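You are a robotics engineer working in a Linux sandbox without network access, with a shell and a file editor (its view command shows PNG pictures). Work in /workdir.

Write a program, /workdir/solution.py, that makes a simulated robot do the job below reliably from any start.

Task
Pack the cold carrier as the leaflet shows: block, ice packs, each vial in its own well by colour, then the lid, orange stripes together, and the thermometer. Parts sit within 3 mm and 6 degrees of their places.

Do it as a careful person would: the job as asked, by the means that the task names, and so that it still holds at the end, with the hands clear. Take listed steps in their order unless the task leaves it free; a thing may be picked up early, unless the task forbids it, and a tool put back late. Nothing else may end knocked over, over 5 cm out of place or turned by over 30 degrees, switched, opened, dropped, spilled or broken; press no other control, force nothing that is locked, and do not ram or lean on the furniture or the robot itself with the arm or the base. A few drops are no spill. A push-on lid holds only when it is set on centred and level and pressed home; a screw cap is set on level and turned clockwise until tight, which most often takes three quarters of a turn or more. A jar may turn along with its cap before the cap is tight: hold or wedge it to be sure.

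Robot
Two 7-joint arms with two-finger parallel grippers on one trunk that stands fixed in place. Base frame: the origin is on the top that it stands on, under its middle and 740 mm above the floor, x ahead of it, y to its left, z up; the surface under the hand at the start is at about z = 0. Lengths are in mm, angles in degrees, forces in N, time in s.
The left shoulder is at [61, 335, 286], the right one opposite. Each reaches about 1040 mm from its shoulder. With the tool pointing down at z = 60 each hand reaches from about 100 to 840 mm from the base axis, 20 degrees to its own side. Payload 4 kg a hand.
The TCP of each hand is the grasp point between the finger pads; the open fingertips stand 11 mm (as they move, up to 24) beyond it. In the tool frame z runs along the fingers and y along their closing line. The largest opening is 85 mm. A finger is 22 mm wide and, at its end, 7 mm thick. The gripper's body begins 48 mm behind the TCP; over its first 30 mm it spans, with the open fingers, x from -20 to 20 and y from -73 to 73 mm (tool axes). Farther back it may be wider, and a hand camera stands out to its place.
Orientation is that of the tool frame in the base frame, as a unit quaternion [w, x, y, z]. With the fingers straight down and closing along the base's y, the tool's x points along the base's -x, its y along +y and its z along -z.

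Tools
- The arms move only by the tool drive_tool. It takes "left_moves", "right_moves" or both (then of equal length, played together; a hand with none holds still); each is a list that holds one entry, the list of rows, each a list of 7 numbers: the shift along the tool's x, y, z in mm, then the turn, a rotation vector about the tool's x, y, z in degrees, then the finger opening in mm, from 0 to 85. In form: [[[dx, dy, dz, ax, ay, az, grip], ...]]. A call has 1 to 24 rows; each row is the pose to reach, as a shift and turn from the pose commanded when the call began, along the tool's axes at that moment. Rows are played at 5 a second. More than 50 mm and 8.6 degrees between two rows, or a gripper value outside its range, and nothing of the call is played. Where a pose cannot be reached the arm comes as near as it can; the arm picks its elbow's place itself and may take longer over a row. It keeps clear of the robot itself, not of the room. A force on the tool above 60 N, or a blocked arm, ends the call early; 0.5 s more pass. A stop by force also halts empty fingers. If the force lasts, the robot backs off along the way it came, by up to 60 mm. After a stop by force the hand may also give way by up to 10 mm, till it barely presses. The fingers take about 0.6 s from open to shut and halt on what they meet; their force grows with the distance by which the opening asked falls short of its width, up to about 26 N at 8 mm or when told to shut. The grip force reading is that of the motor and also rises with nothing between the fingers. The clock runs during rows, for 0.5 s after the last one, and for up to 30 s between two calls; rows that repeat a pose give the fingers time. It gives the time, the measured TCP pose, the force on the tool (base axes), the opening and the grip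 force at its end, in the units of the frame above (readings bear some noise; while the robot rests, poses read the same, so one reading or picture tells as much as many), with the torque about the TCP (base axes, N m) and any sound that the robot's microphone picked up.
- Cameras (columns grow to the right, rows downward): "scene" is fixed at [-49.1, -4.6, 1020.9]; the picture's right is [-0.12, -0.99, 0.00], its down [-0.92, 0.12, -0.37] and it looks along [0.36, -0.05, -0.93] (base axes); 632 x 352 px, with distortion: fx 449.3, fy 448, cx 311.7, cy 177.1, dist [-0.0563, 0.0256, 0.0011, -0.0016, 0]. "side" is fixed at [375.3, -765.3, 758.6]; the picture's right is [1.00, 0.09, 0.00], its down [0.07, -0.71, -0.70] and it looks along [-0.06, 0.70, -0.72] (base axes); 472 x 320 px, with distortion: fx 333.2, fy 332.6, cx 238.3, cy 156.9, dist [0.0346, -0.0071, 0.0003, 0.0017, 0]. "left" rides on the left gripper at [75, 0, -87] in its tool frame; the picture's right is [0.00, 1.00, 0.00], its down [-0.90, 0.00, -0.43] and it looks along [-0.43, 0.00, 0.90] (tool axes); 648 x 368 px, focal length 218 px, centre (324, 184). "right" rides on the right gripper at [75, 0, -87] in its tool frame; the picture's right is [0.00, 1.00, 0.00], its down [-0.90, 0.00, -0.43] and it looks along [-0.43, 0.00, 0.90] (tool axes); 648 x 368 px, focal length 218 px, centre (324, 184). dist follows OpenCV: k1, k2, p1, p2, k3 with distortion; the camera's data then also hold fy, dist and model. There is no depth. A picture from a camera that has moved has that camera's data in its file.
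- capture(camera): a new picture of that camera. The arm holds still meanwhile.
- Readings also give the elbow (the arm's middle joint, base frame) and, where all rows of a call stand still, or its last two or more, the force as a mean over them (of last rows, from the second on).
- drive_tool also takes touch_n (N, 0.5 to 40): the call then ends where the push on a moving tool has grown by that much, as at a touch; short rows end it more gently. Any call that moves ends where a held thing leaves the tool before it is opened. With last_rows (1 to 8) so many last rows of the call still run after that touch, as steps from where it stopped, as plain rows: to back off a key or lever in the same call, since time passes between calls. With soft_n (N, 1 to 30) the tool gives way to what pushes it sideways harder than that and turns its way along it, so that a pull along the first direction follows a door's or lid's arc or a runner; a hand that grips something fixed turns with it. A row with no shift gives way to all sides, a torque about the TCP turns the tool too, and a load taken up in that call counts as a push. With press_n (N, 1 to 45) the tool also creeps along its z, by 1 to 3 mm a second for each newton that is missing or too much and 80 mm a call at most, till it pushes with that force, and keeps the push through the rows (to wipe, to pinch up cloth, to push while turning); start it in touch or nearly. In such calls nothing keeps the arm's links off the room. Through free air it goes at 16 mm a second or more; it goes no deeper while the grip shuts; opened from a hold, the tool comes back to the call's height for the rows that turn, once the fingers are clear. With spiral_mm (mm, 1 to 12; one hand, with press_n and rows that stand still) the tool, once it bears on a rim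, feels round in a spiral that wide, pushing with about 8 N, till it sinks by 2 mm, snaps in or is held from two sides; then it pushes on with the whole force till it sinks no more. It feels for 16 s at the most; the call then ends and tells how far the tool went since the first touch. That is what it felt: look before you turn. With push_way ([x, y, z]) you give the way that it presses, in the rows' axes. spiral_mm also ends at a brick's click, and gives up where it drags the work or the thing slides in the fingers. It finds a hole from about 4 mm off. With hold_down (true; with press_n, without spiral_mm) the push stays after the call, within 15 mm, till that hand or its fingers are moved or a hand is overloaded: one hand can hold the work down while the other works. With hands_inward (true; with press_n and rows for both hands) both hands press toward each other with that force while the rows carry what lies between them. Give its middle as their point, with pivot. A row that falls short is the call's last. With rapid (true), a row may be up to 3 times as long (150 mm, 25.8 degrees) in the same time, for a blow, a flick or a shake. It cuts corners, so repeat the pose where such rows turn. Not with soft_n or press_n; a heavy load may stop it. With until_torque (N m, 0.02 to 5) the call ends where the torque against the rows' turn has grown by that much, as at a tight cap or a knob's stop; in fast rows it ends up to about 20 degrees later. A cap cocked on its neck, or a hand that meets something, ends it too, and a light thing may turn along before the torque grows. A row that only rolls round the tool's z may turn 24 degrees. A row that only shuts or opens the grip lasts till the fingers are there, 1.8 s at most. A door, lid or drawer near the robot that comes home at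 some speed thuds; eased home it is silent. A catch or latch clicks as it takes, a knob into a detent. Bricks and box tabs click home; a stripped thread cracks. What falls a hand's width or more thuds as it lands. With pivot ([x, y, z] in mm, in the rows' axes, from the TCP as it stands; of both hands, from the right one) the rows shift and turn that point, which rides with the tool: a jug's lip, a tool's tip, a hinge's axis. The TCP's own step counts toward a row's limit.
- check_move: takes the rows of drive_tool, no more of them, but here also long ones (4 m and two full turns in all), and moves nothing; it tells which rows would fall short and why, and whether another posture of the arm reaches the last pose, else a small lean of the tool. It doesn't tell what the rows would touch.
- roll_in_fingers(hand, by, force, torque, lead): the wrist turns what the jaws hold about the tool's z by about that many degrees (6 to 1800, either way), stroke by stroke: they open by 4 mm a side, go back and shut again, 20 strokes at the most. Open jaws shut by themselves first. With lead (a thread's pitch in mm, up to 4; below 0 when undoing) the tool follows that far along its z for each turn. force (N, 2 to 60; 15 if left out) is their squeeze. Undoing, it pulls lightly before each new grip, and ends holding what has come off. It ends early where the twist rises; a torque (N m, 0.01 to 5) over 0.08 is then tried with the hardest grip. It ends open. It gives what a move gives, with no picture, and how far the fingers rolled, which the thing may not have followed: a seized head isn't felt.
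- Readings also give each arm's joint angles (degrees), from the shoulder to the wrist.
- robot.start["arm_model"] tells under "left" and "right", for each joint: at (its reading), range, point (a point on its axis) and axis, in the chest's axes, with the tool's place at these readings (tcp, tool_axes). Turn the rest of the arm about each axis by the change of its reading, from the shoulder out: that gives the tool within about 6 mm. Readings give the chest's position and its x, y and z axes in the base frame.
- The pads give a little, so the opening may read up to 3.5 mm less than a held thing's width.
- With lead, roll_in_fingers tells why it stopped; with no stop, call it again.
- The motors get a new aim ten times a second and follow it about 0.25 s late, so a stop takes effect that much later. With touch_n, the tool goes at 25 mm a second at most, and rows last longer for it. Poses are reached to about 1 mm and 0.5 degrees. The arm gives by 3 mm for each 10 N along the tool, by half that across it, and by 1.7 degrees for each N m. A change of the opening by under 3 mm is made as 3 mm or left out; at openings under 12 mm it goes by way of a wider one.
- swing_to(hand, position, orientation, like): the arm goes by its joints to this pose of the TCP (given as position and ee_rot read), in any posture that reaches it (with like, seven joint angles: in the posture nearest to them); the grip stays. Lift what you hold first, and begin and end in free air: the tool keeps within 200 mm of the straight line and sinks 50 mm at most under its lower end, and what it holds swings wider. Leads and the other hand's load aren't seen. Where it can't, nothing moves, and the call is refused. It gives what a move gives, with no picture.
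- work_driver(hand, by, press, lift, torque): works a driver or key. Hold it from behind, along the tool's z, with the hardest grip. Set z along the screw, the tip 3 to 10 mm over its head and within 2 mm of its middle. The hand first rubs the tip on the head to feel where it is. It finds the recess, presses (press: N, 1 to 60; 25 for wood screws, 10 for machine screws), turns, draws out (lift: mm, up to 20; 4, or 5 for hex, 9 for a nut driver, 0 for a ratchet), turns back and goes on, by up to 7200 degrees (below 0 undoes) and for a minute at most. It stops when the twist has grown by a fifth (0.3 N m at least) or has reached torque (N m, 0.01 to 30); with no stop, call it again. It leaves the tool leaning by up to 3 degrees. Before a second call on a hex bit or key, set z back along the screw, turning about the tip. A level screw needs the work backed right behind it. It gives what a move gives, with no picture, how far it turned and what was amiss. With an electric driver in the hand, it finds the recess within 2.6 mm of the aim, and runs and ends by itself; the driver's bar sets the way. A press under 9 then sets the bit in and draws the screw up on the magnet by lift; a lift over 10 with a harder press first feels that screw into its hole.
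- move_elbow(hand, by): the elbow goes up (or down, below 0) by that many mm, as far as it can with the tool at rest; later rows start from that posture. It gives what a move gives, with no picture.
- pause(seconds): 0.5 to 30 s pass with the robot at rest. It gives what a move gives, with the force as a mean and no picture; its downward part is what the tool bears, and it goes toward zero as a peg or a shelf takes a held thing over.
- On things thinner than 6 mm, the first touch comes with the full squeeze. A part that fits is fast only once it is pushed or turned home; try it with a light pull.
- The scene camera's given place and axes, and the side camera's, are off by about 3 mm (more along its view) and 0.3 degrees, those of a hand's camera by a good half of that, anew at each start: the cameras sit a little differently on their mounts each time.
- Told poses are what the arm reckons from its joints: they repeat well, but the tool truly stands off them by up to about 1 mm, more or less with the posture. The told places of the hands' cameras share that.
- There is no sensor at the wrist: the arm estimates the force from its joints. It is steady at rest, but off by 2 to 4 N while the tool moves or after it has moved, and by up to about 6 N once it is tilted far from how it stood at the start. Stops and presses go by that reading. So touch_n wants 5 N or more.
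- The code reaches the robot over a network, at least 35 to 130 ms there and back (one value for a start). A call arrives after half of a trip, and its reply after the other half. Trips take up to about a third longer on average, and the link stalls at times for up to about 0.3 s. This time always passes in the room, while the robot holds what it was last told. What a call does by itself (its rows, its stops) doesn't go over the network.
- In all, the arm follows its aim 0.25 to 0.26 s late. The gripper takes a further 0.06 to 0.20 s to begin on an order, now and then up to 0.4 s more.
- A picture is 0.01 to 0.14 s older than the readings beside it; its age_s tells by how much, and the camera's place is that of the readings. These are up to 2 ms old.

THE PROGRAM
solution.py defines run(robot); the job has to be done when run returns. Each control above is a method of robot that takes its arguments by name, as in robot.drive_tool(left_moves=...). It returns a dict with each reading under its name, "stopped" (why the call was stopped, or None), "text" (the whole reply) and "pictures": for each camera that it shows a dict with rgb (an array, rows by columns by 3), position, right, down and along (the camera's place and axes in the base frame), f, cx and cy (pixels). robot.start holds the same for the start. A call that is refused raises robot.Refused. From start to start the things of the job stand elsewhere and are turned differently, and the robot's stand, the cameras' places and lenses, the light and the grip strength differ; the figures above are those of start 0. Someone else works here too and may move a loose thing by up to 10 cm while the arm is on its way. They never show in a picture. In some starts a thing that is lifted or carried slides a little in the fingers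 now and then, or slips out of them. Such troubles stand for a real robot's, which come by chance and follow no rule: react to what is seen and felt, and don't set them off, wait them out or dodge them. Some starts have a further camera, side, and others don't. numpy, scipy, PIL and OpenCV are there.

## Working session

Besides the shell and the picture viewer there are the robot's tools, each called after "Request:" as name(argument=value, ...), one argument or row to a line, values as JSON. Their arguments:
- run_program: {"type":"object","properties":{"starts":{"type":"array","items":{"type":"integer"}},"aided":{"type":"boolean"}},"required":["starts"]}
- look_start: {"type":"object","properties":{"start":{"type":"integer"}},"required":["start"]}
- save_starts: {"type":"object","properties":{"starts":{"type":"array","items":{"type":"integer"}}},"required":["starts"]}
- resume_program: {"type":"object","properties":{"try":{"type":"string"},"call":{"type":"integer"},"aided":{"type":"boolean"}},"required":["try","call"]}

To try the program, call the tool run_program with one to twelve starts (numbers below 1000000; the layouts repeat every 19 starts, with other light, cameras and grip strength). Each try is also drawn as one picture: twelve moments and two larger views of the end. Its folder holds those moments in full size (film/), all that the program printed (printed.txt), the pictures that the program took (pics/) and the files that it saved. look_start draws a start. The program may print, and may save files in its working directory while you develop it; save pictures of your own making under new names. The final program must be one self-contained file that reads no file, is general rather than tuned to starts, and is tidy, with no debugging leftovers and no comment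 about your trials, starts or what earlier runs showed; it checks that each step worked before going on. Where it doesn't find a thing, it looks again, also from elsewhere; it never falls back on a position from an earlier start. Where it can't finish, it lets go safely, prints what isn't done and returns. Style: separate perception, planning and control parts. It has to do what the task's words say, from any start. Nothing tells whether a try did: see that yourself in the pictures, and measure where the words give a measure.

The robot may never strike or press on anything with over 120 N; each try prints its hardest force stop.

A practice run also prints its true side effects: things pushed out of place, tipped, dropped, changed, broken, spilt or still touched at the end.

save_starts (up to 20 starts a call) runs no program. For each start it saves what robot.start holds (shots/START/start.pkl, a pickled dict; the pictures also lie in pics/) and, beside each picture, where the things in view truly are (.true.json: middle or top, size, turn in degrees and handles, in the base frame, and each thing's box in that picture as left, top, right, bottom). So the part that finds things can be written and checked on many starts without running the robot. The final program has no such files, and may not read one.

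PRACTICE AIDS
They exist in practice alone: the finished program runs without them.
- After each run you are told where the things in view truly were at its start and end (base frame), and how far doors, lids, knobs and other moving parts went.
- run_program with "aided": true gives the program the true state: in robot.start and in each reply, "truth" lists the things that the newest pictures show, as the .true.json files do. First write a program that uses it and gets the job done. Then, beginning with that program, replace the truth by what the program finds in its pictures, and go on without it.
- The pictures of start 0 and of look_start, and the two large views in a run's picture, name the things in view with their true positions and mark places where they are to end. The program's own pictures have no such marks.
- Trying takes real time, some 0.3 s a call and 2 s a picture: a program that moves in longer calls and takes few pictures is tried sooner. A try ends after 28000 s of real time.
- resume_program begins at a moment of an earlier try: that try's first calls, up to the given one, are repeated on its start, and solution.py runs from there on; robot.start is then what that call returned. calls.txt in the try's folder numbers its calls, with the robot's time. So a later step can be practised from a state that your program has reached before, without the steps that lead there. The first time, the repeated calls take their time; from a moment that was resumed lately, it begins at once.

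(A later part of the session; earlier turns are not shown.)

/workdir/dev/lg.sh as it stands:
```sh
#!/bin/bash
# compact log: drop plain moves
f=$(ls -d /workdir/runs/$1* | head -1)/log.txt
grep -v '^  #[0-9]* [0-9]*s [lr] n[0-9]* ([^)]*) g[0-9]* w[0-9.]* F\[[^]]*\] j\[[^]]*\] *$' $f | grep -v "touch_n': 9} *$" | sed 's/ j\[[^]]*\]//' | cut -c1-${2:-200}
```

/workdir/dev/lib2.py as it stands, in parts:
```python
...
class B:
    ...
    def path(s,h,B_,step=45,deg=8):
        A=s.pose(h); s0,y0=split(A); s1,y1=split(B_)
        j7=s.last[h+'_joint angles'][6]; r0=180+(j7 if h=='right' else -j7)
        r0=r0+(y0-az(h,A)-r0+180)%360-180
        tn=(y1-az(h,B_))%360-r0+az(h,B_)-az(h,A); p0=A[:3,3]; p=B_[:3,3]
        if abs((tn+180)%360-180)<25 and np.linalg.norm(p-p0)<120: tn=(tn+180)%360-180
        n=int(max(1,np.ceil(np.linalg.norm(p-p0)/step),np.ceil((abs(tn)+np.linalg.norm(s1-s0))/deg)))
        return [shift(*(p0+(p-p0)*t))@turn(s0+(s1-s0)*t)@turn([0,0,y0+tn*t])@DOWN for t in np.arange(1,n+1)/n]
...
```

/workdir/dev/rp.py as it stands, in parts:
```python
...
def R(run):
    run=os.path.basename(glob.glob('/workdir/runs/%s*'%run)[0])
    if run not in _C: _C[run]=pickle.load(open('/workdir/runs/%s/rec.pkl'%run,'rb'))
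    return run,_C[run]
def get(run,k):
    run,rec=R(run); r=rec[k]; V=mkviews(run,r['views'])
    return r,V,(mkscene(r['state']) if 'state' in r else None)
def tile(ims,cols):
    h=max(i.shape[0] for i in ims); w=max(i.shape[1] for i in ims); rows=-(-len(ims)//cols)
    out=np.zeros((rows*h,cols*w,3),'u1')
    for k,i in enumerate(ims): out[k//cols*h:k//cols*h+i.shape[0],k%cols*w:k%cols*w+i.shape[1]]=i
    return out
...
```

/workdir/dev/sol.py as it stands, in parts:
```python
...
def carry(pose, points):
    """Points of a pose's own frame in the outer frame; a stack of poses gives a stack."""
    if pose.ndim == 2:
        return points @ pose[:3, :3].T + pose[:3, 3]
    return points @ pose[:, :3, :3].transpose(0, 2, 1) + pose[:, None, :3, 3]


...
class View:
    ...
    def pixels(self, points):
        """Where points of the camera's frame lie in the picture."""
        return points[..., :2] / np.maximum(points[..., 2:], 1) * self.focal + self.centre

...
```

```bash
cd /workdir; cut -c1-150 /tmp/m1.txt; dev/lg.sh 016_start9 190 | awk '/carry_out lid/{f=1} f' | head -75
```

```text
59 2 seed 1 **FAIL the blue vial won't go in calls 237 rows 1586 pics 80 swings 0 153s
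       white vial l c163 (192,-103,27 l45 y8)>(450,188,93 l45 y-106)
       DROP blue vial at [436. 120.   6.] t90
       blue vial l c282 (437,112,24 l14 y103)>(421,-22,40 l0 y135)
       blue vial r c294 (437,112,24 l15 y-76)>(417,-21,40 l0 y-135)
       blue vial r c296 (437,112,24 l15 y103)>(422,-18,40 l0 y-135)
       blue vial l c307 (437,112,24 l15 y103)>(421,-22,40 l0 y135)
       blue vial r c319 (437,112,24 l15 y-76)>(417,-21,40 l0 y-135)
       blue vial r c321 (437,112,24 l15 y103)>(422,-18,40 l0 y-135)
       blue vial l c314 (437,112,24 l15 y-76)>(418,-17,40 l0 y135)
       blue vial l c339 (437,112,24 l15 y-76)>(418,-17,40 l0 y135)
       Trying again: the fingers didn't close on the blue vial.
       Trying again: the fingers didn't close on the blue vial.
       Trying again: the fingers didn't close on the blue vial.
       Trying again: the fingers didn't close on the blue vial.
       Trying again: the fingers didn't close on the blue vial.
       Trying again: the fingers didn't close on the blue vial.
       hand hits -2.6 (437,112,24 l15 y103)
       hand hits -2.6 (437,112,24 l15 y-76)
       hand hits -2.6 (437,112,24 l15 y103)
       hand hits -2.6 (437,112,24 l15 y103)
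       hand hits -2.6 (437,112,24 l15 y-76)
60 3 seed 1 ok calls 263 rows 1804 pics 98 swings 0 30s
       DROP block at [ 171. -121.   20.] t0
       DROP yellow vial at [ 356. -150.    6.] t90
       yellow vial r c237 (355,-150,25 l0 y-81)>(460,-220,40 l0 y-90)
       yellow vial r c165 (459,-191,40 l45 y-90)>(307,-94,92 l45 y-38)
       thermometer r c266 (544,-495,26 l45 y71)>(500,-501,26 l45 y90)
       thermometer r c130 (499,-465,30 l35 y90)>(389,-30,135 l55 y156)
61 4 seed 1 **FAIL the white vial won't go in calls 191 rows 1356 pics 57 swings 0 170s
       DROP white vial at [ 434. -111.    6.] t90
       white vial r c288 (442,-112,24 l14 y-13)>(517,-500,25 l0 y180)
       white vial l c285 (442,-112,24 l14 y-13)>(497,459,25 l0 y180)
       white vial l c310 (442,-112,24 l14 y-13)>(497,459,25 l0 y180)
       white vial r c313 (442,-112,24 l14 y-13)>(517,-500,25 l0 y180)
       white vial r c338 (442,-112,24 l14 y-13)>(517,-500,25 l0 y180)
       white vial l c335 (442,-112,24 l14 y-13)>(497,459,25 l0 y180)
       white vial l c360 (442,-112,24 l14 y-13)>(497,459,25 l0 y180)
       white vial r c363 (442,-112,24 l14 y-13)>(517,-500,25 l0 y180)
       Trying again: the fingers didn't close on the white vial.
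       Trying again: the fingers didn't close on the white vial.
       Trying again: the fingers didn't close on the white vial.
       Trying again: the fingers didn't close on the white vial.
       Trying again: the fingers didn't close on the white vial.
       Trying again: the fingers didn't close on the white vial.
       hand hits -2.6 (442,-112,24 l14 y-13)
       hand hits -2.6 (442,-112,24 l14 y-13)
       hand hits -2.6 (442,-112,24 l14 y-13)
       hand hits -2.6 (442,-112,24 l14 y-13)
       hand hits -2.6 (442,-112,24 l14 y-13)
62 5 seed 1 **FAIL the white vial won't go in calls 210 rows 1519 pics 76 swings 0 140s
       DROP block at [166. -84.  20.] t0
       DROP white vial at [408.  36.   6.] t90
       white vial r c259 (405,43,24 l14 y108)>(458,-497,25 l0 y135)
       white vial r c284 (405,43,24 l14 y108)>(458,-497,25 l0 y135)
       white vial l c294 (405,43,24 l14 y108)>(377,498,25 l0 y-135)
       white vial r c309 (405,43,24 l14 y108)>(458,-497,25 l0 y135)
       white vial l c319 (405,43,24 l14 y108)>(377,498,25 l0 y-135)
       white vial r c334 (405,43,24 l14 y108)>(458,-497,25 l0 y135)
       white vial l c344 (405,43,24 l14 y108)>(377,498,25 l0 y-135)
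       white vial r c359 (405,43,24 l14 y108)>(458,-497,25 l0 y135)
       Trying again: the fingers didn't close on the white vial.
       Trying again: the fingers didn't close on the white vial.
       Trying again: the fingers didn't close on the white vial.
       Trying again: the fingers didn't close on the white vial.
       Trying again: the fingers didn't close on the white vial.
       Trying again: the fingers didn't close on the white vial.
       hand hits -2.6 (405,43,24 l14 y108)
       hand hits -2.6 (405,43,24 l14 y108)
       hand hits -2.6 (405,43,24 l14 y108)
       hand hits -2.6 (405,43,24 l14 y108)
       hand hits -2.6 (405,43,24 l14 y108)
63 6 seed 1 **FAIL the blue vial can't be taken where it is calls 184 rows 1221 pics 71 swings 0 27s
       DROP red vial at [361.  19.   6.] t90
       red vial r c218 (361,19,25 l0 y-129)>(459,-259,40 l0 y-45)
       red vial r c153 (479,-279,41 l45 y135)>(424,-74,93 l44 y-55)
       DROP blue vial at [ 485. -159.    6.] t90
64 7 seed 1 **FAIL the white vial won't go in calls 192 rows 1218 pics 63 swings 0 133s
       DROP block at [169. -47.  20.] t0
       DROP white vial at [505. -59.   6.] t90
       white vial r c272 (513,-60,24 l14 y-17)>(300,37,25 l0 y-90)
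       white vial r c297 (513,-60,24 l15 y-17)>(300,37,25 l0 y-90)
       white vial r c322 (513,-60,24 l15 y-17)>(300,37,25 l0 y-90)
       white vial r c347 (513,-60,24 l15 y-17)>(300,37,25 l0 y-90)
       white vial r c372 (513,-60,24 l15 y-17)>(300,37,25 l0 y-90)
       white vial r c397 (513,-60,24 l15 y-17)>(300,37,25 l0 y-90)
       white vial r c422 (513,-60,24 l15 y-17)>(300,37,25 l0 y-90)
       white vial r c447 (513,-60,24 l15 y-17)>(300,37,25 l0 y-90)
       Trying again: the fingers didn't close on the white vial.
       Trying again: the fingers didn't close on the white vial.
       Trying again: the fingers didn't close on the white vial.
       Trying again: the fingers didn't close on the white vial.
       Trying again: the fingers didn't close on the white vial.
       Trying again: the fingers didn't close on the white vial.
       hand hits -2.6 (513,-60,24 l14 y-17)
       hand hits -2.6 (513,-60,24 l14 y-17)
       hand hits -2.6 (513,-60,24 l15 y-17)
       hand hits -2.6 (513,-60,24 l14 y-17)
       hand hits -2.6 (513,-60,24 l15 y-17)
65 8 seed 1 **FAIL the white vial can't be taken where it is calls 113 rows 752 pics 42 swings 0 11s
       DROP white vial at [362. 268.   6.] t90
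66 9 seed 1 **FAIL the black vial can't be taken where it is calls 159 rows 1142 pics 61 swings 1 14s
       white vial l c78 (144,-344,59 l19 y-155)>(207,-10,97 l19 y-164)
       white vial r c85 (152,-348,59 l39 y174)>(208,-1,97 l39 y-119)
       DROP black vial at [279. -73.   6.] t90
       Trying again: there is no room over the second ice pack.
       Trying again: there is no room over the white vial.
67 10 seed 1 **FAIL the black vial won't go in calls 264 rows 1907 pics 94 swings 0 131s
       DROP first ice pack at [192. 223.   9.] t90
       first ice pack l c256 (211,241,24 l35 y-135)>(270,-309,60 l54 y45)
       first ice pack l c63 (260,-320,73 l0 y135)>(305,201,91 l0 y83)
       DROP black vial at [360. 127.   6.] t90
       black vial l c240 (358,118,24 l15 y87)>(421,-22,40 l0 y135)
       black vial r c260 (358,118,24 l15 y-92)>(417,-21,40 l0 y-135)
       black vial l c265 (358,118,24 l15 y87)>(421,-22,40 l0 y135)
       black vial r c268 (358,118,24 l15 y87)>(422,-18,40 l0 y-135)
       black vial l c269 (358,118,24 l15 y-92)>(418,-17,40 l0 y135)
       black vial r c285 (358,118,24 l15 y-92)>(417,-21,40 l0 y-135)
       black vial l c290 (358,118,24 l15 y87)>(421,-22,40 l0 y135)
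       black vial r c293 (358,118,24 l15 y87)>(422,-18,40 l0 y-135)
       Trying again: the fingers didn't close on the black vial.
       Trying again: the fingers didn't close on the black vial.
       Trying again: the fingers didn't close on the black vial.
       Trying again: the fingers didn't close on the black vial.
       Trying again: the fingers didn't close on the black vial.
       Trying again: the fingers didn't close on the black vial.
       hand hits -2.6 (358,118,24 l15 y87)
       hand hits -2.6 (358,118,24 l14 y-92)
       hand hits -2.6 (358,118,24 l15 y87)
       hand hits -2.6 (358,118,24 l15 y87)
       hand hits -2.6 (358,118,24 l15 y-92)
68 11 seed 1 **FAIL the green vial can't be taken where it is calls 97 rows 746 pics 35 swings 0 10s
       DROP second ice pack at [ 198. -133.    9.] t90
       second ice pack l c198 (210,-157,24 l35 y117)>(295,-91,75 l54 y-157)
       DROP green vial at [367.  16.   6.] t90
69 12 seed 1 **FAIL the white vial can't be taken where it is calls 109 rows 694 pics 41 swings 0 11s
       DROP white vial at [436. 268.   6.] t90
70 13 seed 1 **FAIL the black vial won't go in calls 216 rows 1318 pics 75 swings 0 123s
       DROP black vial at [352.   4.   6.] t90
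       black vial l c307 (352,11,24 l15 y78)>(379,503,25 l0 y90)
       black vial l c332 (352,11,24 l15 y78)>(379,503,25 l0 y90)
       black vial l c357 (352,11,24 l15 y78)>(379,503,25 l0 y90)
       black vial l c382 (352,11,24 l15 y78)>(379,503,25 l0 y90)
       black vial l c407 (352,11,24 l15 y78)>(379,503,25 l0 y90)
       black vial l c432 (352,11,24 l15 y78)>(379,503,25 l0 y90)
       black vial l c457 (352,11,24 l15 y78)>(379,503,25 l0 y90)
       black vial l c482 (352,11,24 l15 y78)>(379,503,25 l0 y90)
       Trying again: the fingers didn't close on the black vial.
       Trying again: the fingers didn't close on the black vial.
       Trying again: the fingers didn't close on the black vial.
       Trying again: the fingers didn't close on the black vial.
       Trying again: the fingers didn't close on the black vial.
       Trying again: the fingers didn't close on the black vial.
       hand hits -2.6 (352,11,24 l15 y78)
       hand hits -2.6 (352,11,24 l15 y78)
       hand hits -2.6 (352,11,24 l15 y78)
       hand hits -2.6 (352,11,24 l15 y78)
       hand hits -2.6 (352,11,24 l15 y78)
71 14 seed 1 **FAIL the black vial can't be taken where it is calls 163 rows 1128 pics 62 swings 0 12s
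       DROP first ice pack at [208. -10.  43.] t90
       first ice pack r c195 (248,-15,76 l45 y172)>(233,86,88 l45 y9)
       second ice pack l c61 (214,457,82 l20 y-179)>(185,216,93 l20 y-170)
       DROP black vial at [262. 140.   6.] t90
72 15 seed 1 **FAIL the green vial won't go in calls 173 rows 1138 pics 54 swings 0 108s
       DROP first ice pack at [241. -58.  28.] t90
       first ice pack r c169 (237,-17,61 l45 y-85)>(475,-524,74 l45 y-135)
       DROP green vial at [ 471. -124.    6.] t90
       green vial l c303 (472,-122,25 l14 y-1)>(382,501,25 l0 y-135)
       green vial l c328 (472,-122,25 l14 y-1)>(382,501,25 l0 y-135)
       green vial l c353 (472,-122,25 l14 y-1)>(382,501,25 l0 y-135)
       green vial l c378 (472,-122,25 l14 y-1)>(382,501,25 l0 y-135)
       green vial l c403 (472,-122,25 l14 y-1)>(382,501,25 l0 y-135)
       green vial l c428 (472,-122,25 l14 y-1)>(382,501,25 l0 y-135)
       green vial l c453 (472,-122,25 l14 y-1)>(382,501,25 l0 y-135)
       green vial l c478 (472,-122,25 l14 y-1)>(382,501,25 l0 y-135)
       Trying again: the fingers didn't close on the green vial.
       Trying again: the fingers didn't close on the green vial.
       Trying again: the fingers didn't close on the green vial.
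       Trying again: the fingers didn't close on the green vial.
       Trying again: the fingers didn't close on the green vial.
       Trying again: the fingers didn't close on the green vial.
73 16 seed 1 **FAIL the block won't go in calls 113 rows 854 pics 22 swings 0 16s
       DROP block at [239.  30.  27.] t90
       block r c564 (239,30,55 l0 y-104)>(440,-260,71 l0 y180)
       block r c565 (440,-260,71 l0 y-180)>(220,0,55 l0 y-135)
       block r c565 (220,0,55 l0 y-135)>(440,-260,71 l0 y180)
       block r c565 (440,-260,71 l0 y-180)>(220,0,55 l0 y-135)
       block r c565 (220,0,55 l0 y-135)>(440,-260,71 l0 y180)
       block r c565 (440,-260,71 l0 y-180)>(220,0,55 l0 y-135)
       block r c565 (220,0,55 l0 y-135)>(440,-260,71 l0 y180)
       block r c565 (440,-260,71 l0 y-180)>(220,0,55 l0 y-135)
74 17 seed 1 **FAIL the green vial won't go in calls 154 rows 1160 pics 43 swings 0 95s
       DROP green vial at [296. -91.   6.] t90
       green vial r c248 (303,-94,24 l14 y153)>(482,-381,25 l0 y135)
       green vial l c256 (303,-94,24 l14 y153)>(363,40,25 l0 y180)
       green vial r c273 (303,-94,24 l14 y153)>(482,-381,25 l0 y135)
       green vial l c281 (303,-94,24 l14 y153)>(363,40,25 l0 y180)
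       green vial r c290 (303,-94,24 l14 y-26)>(363,40,25 l0 y0)
       green vial l c292 (303,-94,24 l14 y-26)>(357,-98,25 l0 y135)
       green vial r c298 (303,-94,24 l14 y153)>(482,-381,25 l0 y135)
       green vial l c306 (303,-94,24 l14 y153)>(363,40,25 l0 y180)
       Trying again: the fingers didn't close on the green vial.
       Trying again: the fingers didn't close on the green vial.
       Trying again: the fingers didn't close on the green vial.
       Trying again: the fingers didn't close on the green vial.
       Trying again: the fingers didn't close on the green vial.
       Trying again: the fingers didn't close on the green vial.
       hand hits -2.6 (303,-94,24 l14 y153)
       hand hits -2.6 (303,-94,24 l14 y153)
       hand hits -2.6 (303,-94,24 l14 y153)
       hand hits -2.6 (303,-94,24 l14 y153)
       hand hits -2.6 (303,-94,24 l14 y-26)
75 18 seed 1 **FAIL the black vial can't be taken where it is calls 183 rows 1210 pics 67 swings 0 48s
       DROP yellow vial at [373. 289.  21.] t90
       yellow vial l c229 (371,286,40 l0 y81)>(461,-22,40 l0 y135)
       yellow vial l c240 (371,286,40 l0 y-98)>(458,-17,40 l0 y135)
       yellow vial l c241 (352,292,40 l0 y171)>(474,-5,40 l0 y44)
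       yellow vial l c149 (442,-37,42 l35 y-135)>(357,228,89 l54 y-85)
       DROP black vial at [418. 263.   6.] t90
       Trying again: the fingers didn't close on the yellow vial.
       Trying again: the fingers didn't close on the yellow vial.
76 0 seed 1 ok calls 227 rows 1551 pics 87 swings 0 13s
       DROP second ice pack at [522. -15.  28.] t90
       second ice pack l c179 (529,25,61 l45 y79)>(414,500,74 l44 y180)
77 1 seed 1 **FAIL the yellow vial can't be taken where it is calls 139 rows 912 pics 55 swings 0 13s
       DROP white vial at [361. 119.   6.] t90
       white vial l c211 (358,94,27 l35 y-95)>(406,168,90 l54 y25)
       DROP yellow vial at [458.  31.   6.] t90
59 2 seed 2 **FAIL the yellow vial can't be taken where it is calls 140 rows 969 pics 55 swings 0 12s
       DROP second ice pack at [535. 160.  28.] t90
       second ice pack l c196 (529,119,61 l45 y83)>(490,226,89 l44 y88)
       white vial l c163 (192,-103,27 l45 y8)>(450,188,93 l45 y-106)
       DROP yellow vial at [466. 277.   6.] t90
60 3 seed 2 ok calls 255 rows 1794 pics 96 swings 0 24s
       DROP lid at [ 359. -265.   61.] t0
       thermometer r c264 (528,-505,26 l44 y-3)>(378,141,41 l45 y135)
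       DROP thermometer at [ 477. -198.   39.] t180
       thermometer l c267 (484,-188,40 l45 y53)>(380,261,41 l45 y-89)
       thermometer l c130 (380,223,41 l45 y89)>(383,-15,137 l44 y51)
61 4 seed 2 **FAIL the green vial won't go in calls 153 rows 1079 pics 43 swings 0 128s
       DROP green vial at [443. -94.   6.] t90
       green vial r c259 (450,-97,24 l15 y-17)>(517,-499,25 l0 y-180)
       green vial r c284 (450,-97,24 l15 y-17)>(517,-499,25 l0 y-180)
       green vial l c303 (450,-97,24 l15 y-17)>(497,460,25 l0 y-180)
       green vial l c328 (450,-97,24 l15 y-17)>(497,460,25 l0 y-180)
       green vial r c309 (450,-97,24 l15 y-17)>(517,-499,25 l0 y-180)
       green vial r c334 (450,-97,24 l15 y-17)>(517,-499,25 l0 y-180)
       green vial l c353 (450,-97,24 l15 y-17)>(497,460,25 l0 y-180)
       green vial l c378 (450,-97,24 l15 y-17)>(497,460,25 l0 y-180)
       Trying again: the fingers didn't close on the green vial.
       Trying again: the fingers didn't close on the green vial.
       Trying again: the fingers didn't close on the green vial.
       Trying again: the fingers didn't close on the green vial.
       Trying again: the fingers didn't close on the green vial.
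       Trying again: the fingers didn't close on the green vial.
       hand hits -2.6 (450,-97,24 l15 y-17)
       hand hits -2.6 (450,-97,24 l15 y-17)
       hand hits -2.6 (450,-97,24 l15 y-17)
       hand hits -2.6 (450,-97,24 l15 y-17)
       hand hits -2.6 (450,-97,24 l15 y-17)
== carry_out lid
== inspect left lid 
find[63] lid ok 0.73/0.36 hint 0.73 [366.4,236.9,62.1 t0.0 y0.3] err(-0.6,-0.1,-0.9) true t0 y0.0  0.6s
== pick left lid c14 pick(366.4,236.9,113.1 l0 y-180) place(188.2,-47.7,138.3 l0 y-135) o38/30
== insert left lid
!! MISHAP the lid has slipped
== recover 
== set_down left c14 pick(72.7,73.9,255.4 l1 y-132) place(379.7,500.3,97.6 l0 y-45) o0/42
  #345 447s l n17 (390.9,492.1,153.6 l2 y-47) g0 w16.0 F[-2, -2, 13]  STOP row 17 (left hand): the force on the tool passed its limit at 71 N (the readings are from after the stop) {'stops s
!! MISHAP the lid has slipped
  #346 448s l n4 (390.4,492.0,208.9 l2 y-47) g0 w16.0 F[0, -2, -1]  {'stops so far': '1, the hardest at 71 N'}
== set_down left c48 pick(390.1,491.7,210.3 l2 y-47) place(379.6,500.0,97.6 l0 y-0) o0/30
  #348 451s l n11 (382.5,503.6,147.7 l1 y-0) g0 w16.0 F[-9, 2, 50]  {'stops so far': '1, the hardest at 71 N'}
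!! MISHAP the left arm was stopped on its way
  #349 453s l n4 (380.2,500.6,186.2 l0 y-0) g0 w16.0 F[0, 0, -1]  {'stops so far': '1, the hardest at 71 N'}
== set_down left c0 pick(379.8,500.3,186.0 l0 y-0) place(380.0,500.0,97.6 l0 y180) o16/36
  #351 458s l n23 (380.7,500.8,206.5 l0 y-151) g0 w16.0 F[-1, -1, 0]  {'stops so far': '1, the hardest at 71 N'}
  #352 460s l n8 (381.2,500.8,129.7 l0 y-180) g0 w16.0 F[-2, 0, 6]  {'stops so far': '1, the hardest at 71 N'}
  #353 461s l n23 (381.5,500.2,128.3 l0 y-180) g0 w16.0 F[0, 0, 4] {'touch_n': 6} STOP row 3 (left hand): touch {'stops so far': '1, the hardest at 71 N'}
== let_go left 
  #354 463s l n1 (381.8,500.8,129.0 l0 y-180) g36 w36.4 F[1, 0, 3]  {'stops so far': '1, the hardest at 71 N'}
  #355 464s l n4 (380.6,499.9,177.3 l0 y-180) g36 w36.4 F[-1, 0, 1]  {'stops so far': '1, the hardest at 71 N'}
== carry_out lid
== inspect left lid 
  #357 466s l n5 (380.9,429.8,197.3 l0 y-180) g38 w36.4 F[0, -1, 1]  {'stops so far': '1, the hardest at 71 N'}
  #359 467s l n3 (380.8,500.8,197.7 l0 y-180) g38 w36.4 F[-1, -1, 0]  {'stops so far': '1, the hardest at 71 N'}
find[64] lid ok 0.66/0.27 hint 0.17 [373.7,504.1,83.9 t19.0 y-1.5] err(-0.3,0.1,-0.1) true t19 y-2.0  1.1s
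== pick left lid c34 pick(389.8,508.1,132.2 l19 y178) place(188.2,-47.7,138.3 l0 y-135) o38/30
  #362 470s l n6 (390.8,508.0,173.0 l19 y178) g38 w36.4 F[-1, -2, 2]  {'stops so far': '1, the hardest at 71 N'}
  #363 473s l n11 (389.9,508.5,144.0 l19 y179) g38 w36.4 F[-1, -1, 2] {'touch_n': 9} {'stops so far': '1, the hardest at 71 N'}
  #364 475s l n5 (390.6,508.9,132.3 l19 y179) g38 w36.4 F[-2, 0, 2] {'touch_n': 9} {'stops so far': '1, the hardest at 71 N'}
  #365 476s l n1 (390.7,508.7,132.3 l19 y178) g0 w16.0 F[-1, -1, 2]  {'stops so far': '1, the hardest at 71 N'}
== insert left lid
  #366 check: left hand would fall short: row 16, 17, 18, 19, 20, 21, 22 (row 16: joint 1 at its end (1 is at the shoulder); short by 21.0 mm and 1.0 degrees; another posture of the arm reac
  #367 check: left hand would fall short: row 16, 17, 18, 19, 20, 21, 22, 23 (row 16: joint 1 at its end (1 is at the shoulder); short by 20.0 mm and 1.0 degrees; another posture of the arm 
  #368 check: left hand would fall short: row 9, 10, 11, 12 (row 9: joint 1 at its end (1 is at the shoulder); short by 60.0 mm and 4.0 degrees; another posture of the arm reaches the last p
  #369 check: left hand would fall short: row 9, 10, 11, 12, 13 (row 9: joint 1 at its end (1 is at the shoulder); short by 19.0 mm and 1.0 degrees; another posture of the arm reaches the la
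  #371 479s l n11 (380.0,333.1,349.9 l0 y180) g0 w16.0 F[-1, -1, -1]  {'stops so far': '1, the hardest at 71 N'}
  #372 484s l swing_to n1 (380.6,333.1,350.1 l0 y-180) g0 w16.0 F[0, 0, 0] {'hand': 'left', 'position': [380.0, 333.0, 350.0], 'orientation': [0.0, 1.0, -6.123233995736766e-17, 0.0], 'like':
  #374 489s l n18 (306.7,-167.7,205.2 l0 y-135) g0 w16.0 F[-1, -1, 0]  {'stops so far': '1, the hardest at 71 N'}
  #377 492s l n12 (72.9,74.6,256.0 l2 y-133) g0 w28.9 F[14, 0, 4]  {'stops so far': '1, the hardest at 71 N'}
!! MISHAP the lid has slipped
== recover 
== set_down left c14 pick(72.3,74.2,255.7 l2 y-133) place(379.7,500.3,97.3 l0 y-45) o0/42
  #379 496s l n17 (390.1,491.8,150.8 l1 y-47) g0 w16.0 F[-2, -5, 12]  STOP row 17 (left hand): the force on the tool passed its limit at 65 N (the readings are from after the stop) {'stops s
!! MISHAP the lid has slipped
  #380 498s l n4 (389.0,491.8,206.4 l1 y-47) g0 w16.0 F[0, 0, -1]  {'stops so far': '2, the hardest at 71 N'}
== set_down left c49 pick(388.8,491.4,207.6 l1 y-47) place(379.6,500.0,97.3 l0 y-0) o0/30
  #382 501s l n11 (383.3,507.0,146.3 l2 y-0) g0 w16.0 F[-4, 1, 48]  {'stops so far': '2, the hardest at 71 N'}
!! MISHAP the left arm was stopped on its way
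  #383 502s l n4 (382.1,500.3,186.4 l0 y-0) g0 w16.0 F[-2, -1, -2]  {'stops so far': '2, the hardest at 71 N'}
== set_down left c0 pick(381.5,499.9,186.1 l0 y-0) place(380.0,500.0,97.3 l0 y180) o16/36
  #385 507s l n23 (380.5,500.5,206.0 l0 y-157) g0 w16.0 F[-1, -1, 0]  {'stops so far': '2, the hardest at 71 N'}
  #386 509s l n7 (382.1,501.3,132.2 l1 y180) g0 w16.0 F[1, -2, 12]  {'stops so far': '2, the hardest at 71 N'}
  #387 510s l n23 (383.1,501.8,133.0 l1 y180) g0 w16.0 F[0, -1, 7] {'touch_n': 6} STOP row 3 (left hand): touch {'stops so far': '2, the hardest at 71 N'}
== let_go left 
  #388 512s l n1 (384.4,501.9,134.8 l1 y180) g36 w36.4 F[-1, -2, 3]  {'stops so far': '2, the hardest at 71 N'}
  #389 514s l n4 (381.0,501.5,180.1 l0 y180) g36 w36.4 F[0, 0, 0]  {'stops so far': '2, the hardest at 71 N'}
== carry_out lid
== inspect left lid 
  #391 515s l n5 (381.9,430.3,201.7 l0 y180) g38 w36.4 F[0, 0, 2]  {'stops so far': '2, the hardest at 71 N'}
  #393 517s l n3 (381.6,501.9,202.2 l0 y-180) g38 w36.4 F[0, -2, 0]  {'stops so far': '2, the hardest at 71 N'}
find[65] lid ok 0.67/0.32 hint 0.06 [364.6,489.6,95.1 t16.3 y6.4] err(-0.4,-0.4,0.1) true t17 y7.0  1.0s
== inspect left lid 
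  #396 520s l n6 (385.2,536.5,212.1 l16 y-174) g38 w36.4 F[-1, -1, 1]  {'stops so far': '2, the hardest at 71 N'}
  #398 521s l n3 (389.8,466.4,211.5 l17 y-174) g38 w36.4 F[0, 0, 1]  {'stops so far': '2, the hardest at 71 N'}
find[66] lid ok 0.71/0.24 hint 0.71 [364.4,489.7,94.6 t16.6 y6.4] err(-0.6,-0.3,-0.4) true t17 y7.0  0.6s
== pick left lid c30 pick(375.2,479.9,143.5 l17 y-174) place(188.2,-47.7,138.3 l0 y-135) o38/30
  #400 523s l n4 (375.6,480.5,183.5 l17 y-174) g38 w36.4 F[0, -1, 0]  {'stops so far': '2, the hardest at 71 N'}
  #401 526s l n11 (376.0,480.3,155.4 l17 y-174) g38 w36.4 F[-1, -1, 1] {'touch_n': 9} {'stops so far': '2, the hardest at 71 N'}
  #402 527s l n5 (375.8,480.6,143.7 l17 y-174) g38 w36.4 F[-1, 0, 2] {'touch_n': 9} {'stops so far': '2, the hardest at 71 N'}
  #403 528s l n1 (375.7,480.5,143.7 l17 y-174) g0 w16.0 F[-1, 0, 2]  {'stops so far': '2, the hardest at 71 N'}
== insert left lid
  #405 533s l n21 (311.5,-167.6,202.6 l0 y-135) g0 w16.0 F[0, -1, -1]  {'stops so far': '2, the hardest at 71 N'}
  #408 536s l n12 (73.6,72.8,255.3 l1 y-133) g0 w27.9 F[14, 0, 2]  {'stops so far': '2, the hardest at 71 N'}
```

View /workdir/runs/016_start9/film.png

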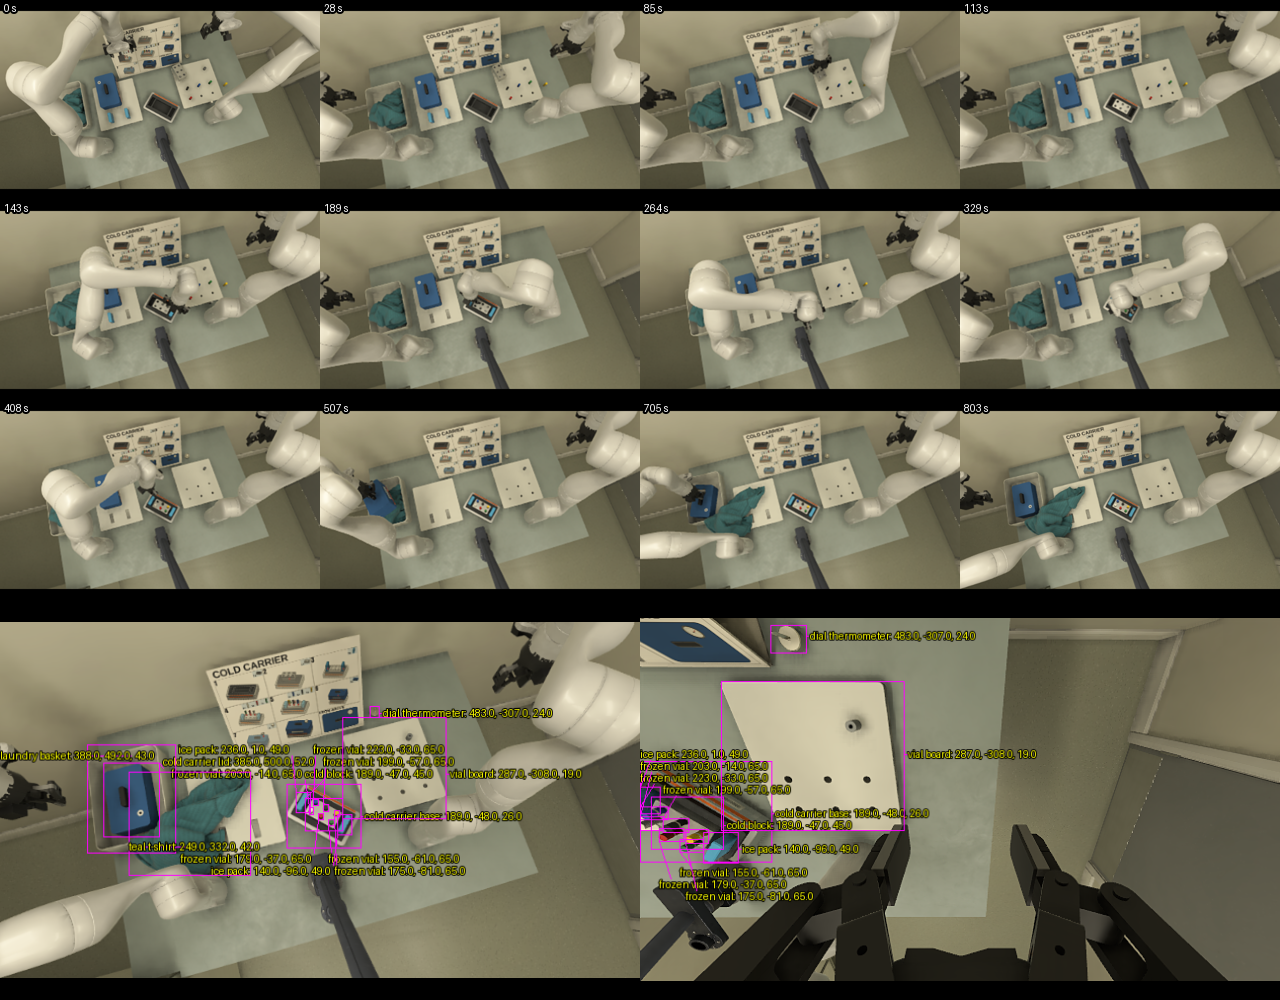

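```bash
cd /workdir; pkill -f mock.py; dev/lg.sh 016_start2 200 | awk '/carry_out therm/{f=1} f' | head -60; echo; dev/lg.sh 016_start3 200 | grep -B12 -A12 "MISHAP"
```

```text
== carry_out thermometer
== inspect right thermometer 
find[65] thermometer ok 0.46/0.22 hint 0.46 [389.1,-276.8,20.8 t180.0 y-0.8] err(-0.9,1.2,-3.2) true t180 y44.0  0.8s
== pick right thermometer c588 pick(389.1,-276.8,24.0 l0 y-166) place(420.0,-80.0,43.0 l0 y-150) o54/46
  #342 446s r n5 (389.1,-277.1,26.9 l0 y-166) g54 w53.8 F[1, 0, -1] {'touch_n': 9} STOP row 5 (right hand): touch
!! MISHAP the fingers met something on the way to the thermometer
== recover 
== carry_out thermometer
== inspect right thermometer 
find[66] thermometer ok 0.51/0.28 hint 0.51 [390.1,-278.0,24.1 t180.0 y-0.8] err(0.1,-0.0,0.1) true t180 y44.0  0.9s
== pick right thermometer c279 pick(386.9,-289.4,25.9 l45 y74) place(421.3,-81.3,42.7 l45 y-45) o54/46
== set_down right c279 pick(386.9,-289.4,25.9 l45 y74) place(421.3,-81.3,42.7 l45 y-45) o54/46
  #359 484s r n23 (422.0,-81.6,44.1 l45 y-45) g0 w31.6 F[0, -2, 3] {'touch_n': 6} STOP row 11 (right hand): touch
== let_go right 
== carry_out thermometer
== inspect left thermometer 
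find[67] thermometer ok 0.60/0.27 hint 0.60 [420.0,-81.8,31.3 t90.0 y-45.0] err(-1.0,-0.8,-0.7) true t90 y-135.0  0.9s
== pick left thermometer c142 pick(394.2,-55.9,43.1 l45 y-45) place(479.3,236.2,138.9 l45 y88) o54/46
== insert left thermometer
  #376 check: left hand would fall short: row 14, 15, 16, 17, 18, 19, 20, 21 (row 14: joint 5, 7 at its end (1 is at the shoulder); short by 4.0 mm and 2.0 degrees; another posture of the arm reaches 
  #377 check: left hand would fall short: row 15, 16, 17, 18, 19, 20, 21, 22 (row 15: joint 5, 7 at its end (1 is at the shoulder); short by 20.0 mm and 13.0 degrees; another posture of the arm reache
  #378 check: left hand would fall short: row 15, 16, 17, 18, 19, 20, 21, 22, 23 (row 15: joint 5, 7 at its end (1 is at the shoulder); short by 8.0 mm and 5.0 degrees; another posture of the arm reac
load[68] kept 0.42 slid 0.44 foot moved [1.  0.2 1.9] turn [-0.   2.6 -0. ] [479.5,223.3,161.1 t2.7 y88.4] err(-0.5,-1.7,-0.9) true t0 y-62.0 0.1s
find[69] lid ok 0.76/0.31 hint 0.76 [421.9,192.1,87.9 t0.1 y-1.8] err(-0.1,-0.9,-1.1) true t0 y-2.0  0.9s
   place (479.6,235.1,140.4 l42 y87)
  #389 535s l n5 (480.5,235.4,188.9 l42 y88) g0 w31.6 F[0, -1, 4] {'touch_n': 7}
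  #390 537s l n5 (479.4,236.0,180.1 l42 y87) g0 w31.6 F[-1, 0, 2] {'touch_n': 7}
  #391 541s l n18 (479.7,236.1,139.8 l42 y87) g0 w31.6 F[0, -2, 3] {'touch_n': 7} STOP row 16 (left hand): touch
== let_go left 
== verify left thermometer
find[70] lid ok 0.75/0.34 hint 0.75 [422.2,192.8,87.9 t0.1 y-1.7] err(-0.8,-1.2,-1.1) true t0 y-2.0  0.7s
find[71] thermometer ok 0.57/0.00 hint 0.57 [480.5,225.1,107.1 t0.0 y-61.5] err(1.5,-0.9,5.1) true t0 y-63.0 needle -59.9 0.1s
find[72] thermometer ok 0.60/0.58 hint 0.58 [479.7,224.8,130.5 t180.0 y8.0] err(0.7,-1.2,28.5) true t0 y-63.0  0.7s
== carry_out thermometer
== inspect left thermometer 
find[73] thermometer ok 0.46/0.39 hint 0.46 [480.7,223.9,132.8 t170.3 y145.6] err(1.7,-2.1,30.8) true t0 y-63.0  0.8s
== pick left thermometer c294 pick(475.6,230.1,137.8 l26 y-48) place(417.4,-42.6,39.6 l55 y-135) o54/46
  #407 573s l n5 (477.6,231.3,146.4 l26 y-48) g54 w54.2 F[-2, 0, 2] {'touch_n': 9} STOP row 5 (left hand): touch
!! MISHAP the fingers met something on the way to the thermometer
== recover 
== carry_out thermometer
== inspect left thermometer 
find[74] thermometer ok 0.42/0.20 hint 0.42 [481.3,226.0,134.2 t170.8 y-166.0] err(2.3,-0.0,32.2) true t0 y-63.0  0.9s
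== pick left thermometer c248 pick(471.4,220.3,137.8 l36 y-153) place(421.3,-38.7,42.7 l45 y-135) o54/46
== set_down left c248 pick(471.4,220.3,137.8 l36 y-153) place(421.3,-38.7,42.7 l45 y-135) o54/46
  #421 605s l n24 (421.9,-39.0,44.1 l45 y-135) g0 w32.0 F[0, 0, 3] {'touch_n': 6} STOP row 12 (left hand): touch
== let_go left 
== carry_out thermometer
== inspect left thermometer 
find[75] thermometer ok 0.39/0.27 hint 0.08 [395.8,-59.8,30.5 t90.0 y48.0] err(-0.2,-0.8,-1.5) true t90 y-42.0 DOUBT  2.4s
== inspect right thermometer 
find[76] thermometer ok 0.45/0.28 hint 0.45 [396.4,-57.8,34.0 t90.0 y48.1] err(0.4,1.2,2.0) true t90 y-42.0  0.9s
== inspect left thermometer 
find[77] thermometer ok 0.48/0.21 hint 0.48 [396.0,-58.8,29.8 t90.0 y-134.2] err(0.0,0.2,-2.2) true t90 y-42.0  0.9s
== pick left thermometer c130 pick(419.9,-34.2,44.3 l35 y46) place(472.3,237.9,136.1 l55 y-62) o54/46
== insert left thermometer
load[78] kept 0.43 slid 0.43 foot moved [ 2.4  0.1 -0.9] turn [ 0.   2.5 -0. ] [478.3,226.6,160.1 t2.6 y118.5] err(0.3,-1.4,-0.9) true t2 y-170.0 0.1s
find[79] lid ok 0.70/0.30 hint 0.70 [421.9,192.7,87.7 t0.1 y-1.8] err(-0.1,-0.3,-1.3) true t0 y-2.0  0.9s
load[80] kept 0.38 slid 0.38 foot moved [ 0.1 -0.2 -0.1] turn [ 0.   0.1 -0. ] [478.1,225.1,161.7 t0.3 y88.2] err(0.1,-0.9,-1.3) true t3 y160.0 0.1s
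find[81] lid ok 0.74/0.22 hint 0.74 [421.9,192.9,87.9 t0.1 y-1.7] err(-0.1,-0.1,-1.1) true t0 y-2.0  1.0s

  #98 138s r n4 (255.3,-71.8,132.5 l1 y-83) g0 w18.0 F[-1, 0, -1] {'touch_n': 7}
  #99 142s r n18 (256.6,-72.1,92.6 l1 y-83) g0 w18.0 F[-1, -2, 1] {'touch_n': 7} STOP row 16 (right hand): touch
== let_go right 
== verify right first ice pack
find[23] base ok 0.53/0.37 hint 0.53 [322.1,-64.1,27.3 t0.5 y6.5] err(-1.9,0.9,1.3) true t0 y7.0  0.4s
find[24] first ice pack ok 0.72/0.00 hint 0.72 [256.2,-71.6,50.8 t0.0 y-173.5] err(-0.8,0.4,1.8) true t0 y7.0  0.1s
== carry_out second ice pack
== inspect left second ice pack 
find[25] second ice pack ok 0.62/0.00 hint 0.62 [300.4,263.3,37.1 t0.0 y90.2] err(0.4,-0.7,0.1) true t0 y-90.0  0.5s
== pick left second ice pack c39 pick(303.7,263.3,81.1 l10 y-180) place(390.0,-59.1,93.8 l9 y97) o40/32
== insert left second ice pack
  #119 165s l n20 (303.2,264.2,176.0 l10 y-180) g0 w0.0 F[0, 0, 0]  STOP row 4 (left hand): the held thing left the tool
!! MISHAP the second ice pack has slipped
== recover 
== carry_out second ice pack
== seek second ice pack
find[26] second ice pack ok 0.47/0.33 hint 0.04 [308.8,231.7,24.8 t90.0 y167.1] err(-0.2,0.7,-0.2) true t90 y141.0  1.7s
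== inspect right second ice pack 
find[27] second ice pack ok 0.54/0.22 hint 0.54 [309.3,229.7,25.1 t90.0 y113.1] err(0.3,-1.3,0.1) true t90 y141.0  0.5s
== pick right second ice pack c260 pick(309.3,229.7,37.6 l0 y-153) place(300.0,220.0,37.0 l0 y-90) o88/80
== set_down right c260 pick(309.3,229.7,37.6 l0 y-153) place(300.0,220.0,37.0 l0 y-90) o88/80
  #146 207s r n24 (300.6,220.3,37.3 l0 y-90) g0 w66.0 F[-1, -2, 0] {'touch_n': 6} STOP row 13 (right hand): touch
== let_go right 
== carry_out second ice pack
== inspect right second ice pack 
```

View /workdir/start0/pics/000_side.png

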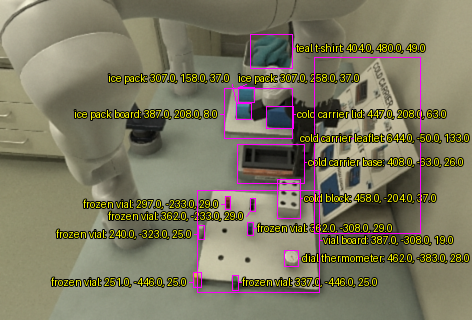

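```bash
cd /workdir/dev; export OMP_NUM_THREADS=1; cat rp.py; ls ../runs/016_start9/pics | sed -n '1,3p;95,110p' | tr '\n' ' '; python3 rp.py 016_start2 65 71 75 76
```

```text
import sys; sys.path.insert(0,'/workdir/dev')
import pickle, json, glob, os, time
from sol import *
import sol
from tv import draw, crop
_C={}
def picture(run,cap):
    n,h=cap; d='/workdir/runs/%s/'%run
    if ('p',run) not in _C:
        caps=[int(l.split()[0]) for l in open(d+'calls.txt') if 'capture' in l]
        fs=sorted((f[:-4] for f in glob.glob(d+'pics/*.png') if not os.path.basename(f).startswith('000')),key=lambda f:int(os.path.basename(f).split('_')[0]))
        _C['p',run]=dict(zip(caps[-len(fs):],fs))
    f=_C['p',run][n]
    p=json.load(open(f+'.json')); p['rgb']=cv2.imread(f+'.png')[:,:,::-1].copy(); return p
def shape_of(name): return Scene().things[name].shape
def mkviews(run,descs):
    out=[]
    for d in descs:
        v=View(picture(run,d['cap']),d['camera'],d['opening']); v.distance=d['distance']; v.cap=d['cap']
        if d['load']: v=v.past(Thing(d['load'][0],shape_of(d['load'][0]),d['load'][1]))
        out.append(v)
    return out
def mkscene(state):
    S=Scene()
    for n,(p,vb,tk,db,rf) in state.items():
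        t=S.things[n]; t.pose,t.turn_known,t.doubtful,t.refuted=p,tk,db,list(rf)
        if vb: t.shape=VIAL_BOARD
    return S
def R(run):
    run=os.path.basename(glob.glob('/workdir/runs/%s*'%run)[0])
    if run not in _C: _C[run]=pickle.load(open('/workdir/runs/%s/rec.pkl'%run,'rb'))
    return run,_C[run]
def get(run,k):
    run,rec=R(run); r=rec[k]; V=mkviews(run,r['views'])
    return r,V,(mkscene(r['state']) if 'state' in r else None)
def tile(ims,cols):
    h=max(i.shape[0] for i in ims); w=max(i.shape[1] for i in ims); rows=-(-len(ims)//cols)
    out=np.zeros((rows*h,cols*w,3),'u1')
    for k,i in enumerate(ims): out[k//cols*h:k//cols*h+i.shape[0],k%cols*w:k%cols*w+i.shape[1]]=i
    return out
if __name__=='__main__':
    # rp.py run k k k : redo finds/loads and draw
    ims=[]
    for k in map(int,sys.argv[2:]):
        r,V,S=get(sys.argv[1],k)
        if r['kind']=='find':
            th=S.things[r['name']]; ok=S.find(th,V,r['area'],r['hints']); sc,p=max(S.rated,key=lambda q:q[0]); T=Thing(th.name,th.shape,p); O=S.known(th)
            print(k,r['name'],ok,round(sc,2),np.round(judge(th.shape,p,V,O),2),np.round(judge(th.shape,p,[v.without(O) for v in V],O),2))
        else:
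            T=Thing(r['name'],shape_of(r['name']),r['pose']); p=measure_load(T,V,r['opening'],-r['tool'][2,:3]); O=[]
            print(k,r['name'],[round(s[0],2) for s in measure_load.scores])
            if p is not None: T.pose=p
        for v in V[-4:]:
            if v.shows(T.middle).any() or r['kind']=='load': ims.append(crop(v,T,O,330))
    cv2.imwrite('/workdir/view/rp.png',tile(ims,4))
000_left.json 000_left.png 000_right.json 208_left.json 208_left.png 216_left.json 216_left.png 220_left.json 220_left.png 223_left.json 223_left.png 230_left.json 230_left.png 233_left.json 233_left.png 238_right.json 238_right.png 240_right.json 240_right.png 65 thermometer True 0.46 [3.8000e-01 1.0000e+00 4.1652e+02] [3.8000e-01 1.0000e+00 4.1652e+02]
71 thermometer True 0.57 [  0.49   1.   244.72] [2.2000e-01 1.0000e+00 2.4472e+02]
75 thermometer True 0.39 [3.1000e-01 1.0000e+00 5.1548e+02] [3.1000e-01 1.0000e+00 5.1548e+02]
76 thermometer True 0.45 [3.7000e-01 1.0000e+00 4.2697e+02] [3.7000e-01 1.0000e+00 4.2697e+02]
```

View /workdir/view/rp.png

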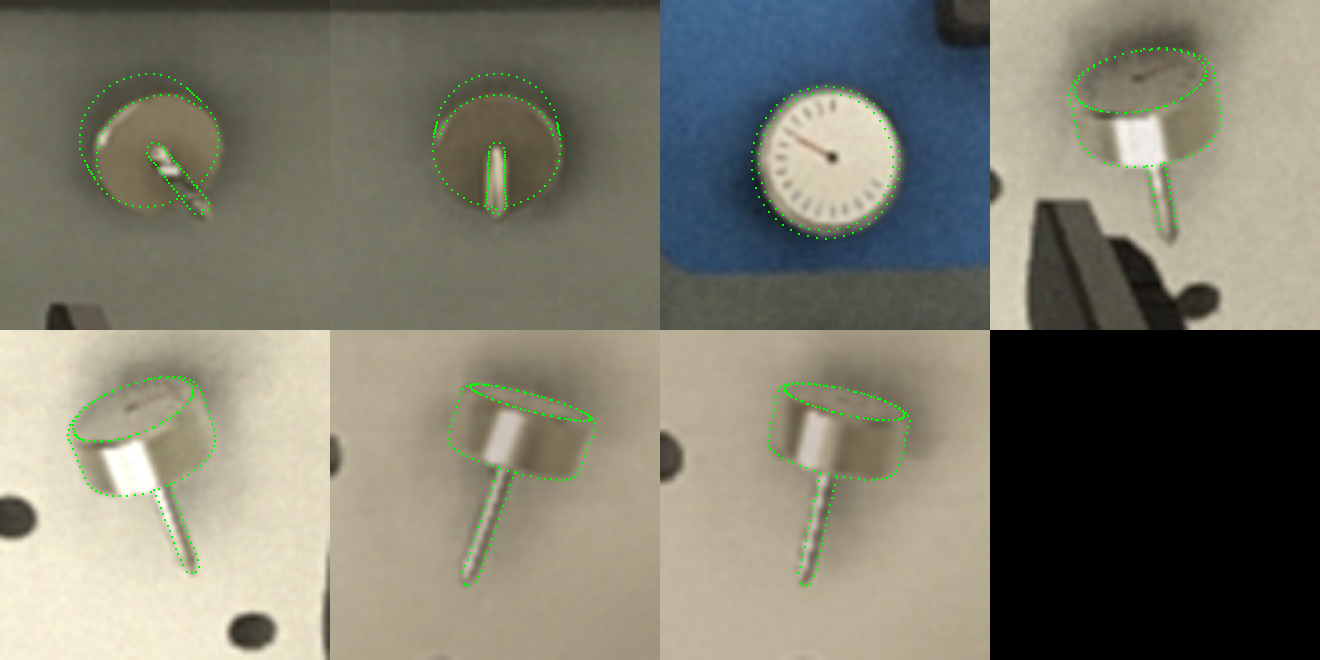

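```bash
cd /workdir/dev; export OMP_NUM_THREADS=1; cat > t1.py <<'E'
from rp import *
run,rec=R('016_start9'); r,V,S=get(run,0)
ims=[]
for v in (V[1],V[7]):
    im=v.rgb.astype('u1')[:,:,::-1].copy()
    for z in range(0,330,40):
        for rad,c in((20,(0,255,0)),):
            P=np.array([[rad*np.cos(a),rad*np.sin(a),z] for a in np.arange(0,6.3,.3)])
            for u in v.pixels(carry(inv(v.camera),P)): cv2.circle(im,tuple(int(k) for k in u),1,c,-1)
    ims.append(im)
ims.append(cv2.imread('/workdir/shots/9/pics/000_scene.png') if os.path.exists('/workdir/shots/9/pics/000_scene.png') else ims[0])
import glob
ims.append(cv2.imread(sorted(glob.glob('/workdir/runs/016_start9/film/*'))[3]))
cv2.imwrite('/workdir/view/a.png',tile(ims,2))
E
python3 t1.py; ls ../runs/016_start9/film
```

```text
00_0s.png
01_28s.png
02_85s.png
03_113s.png
04_143s.png
05_189s.png
06_264s.png
07_329s.png
08_408s.png
09_507s.png
10_705s.png
11_803s.png
```

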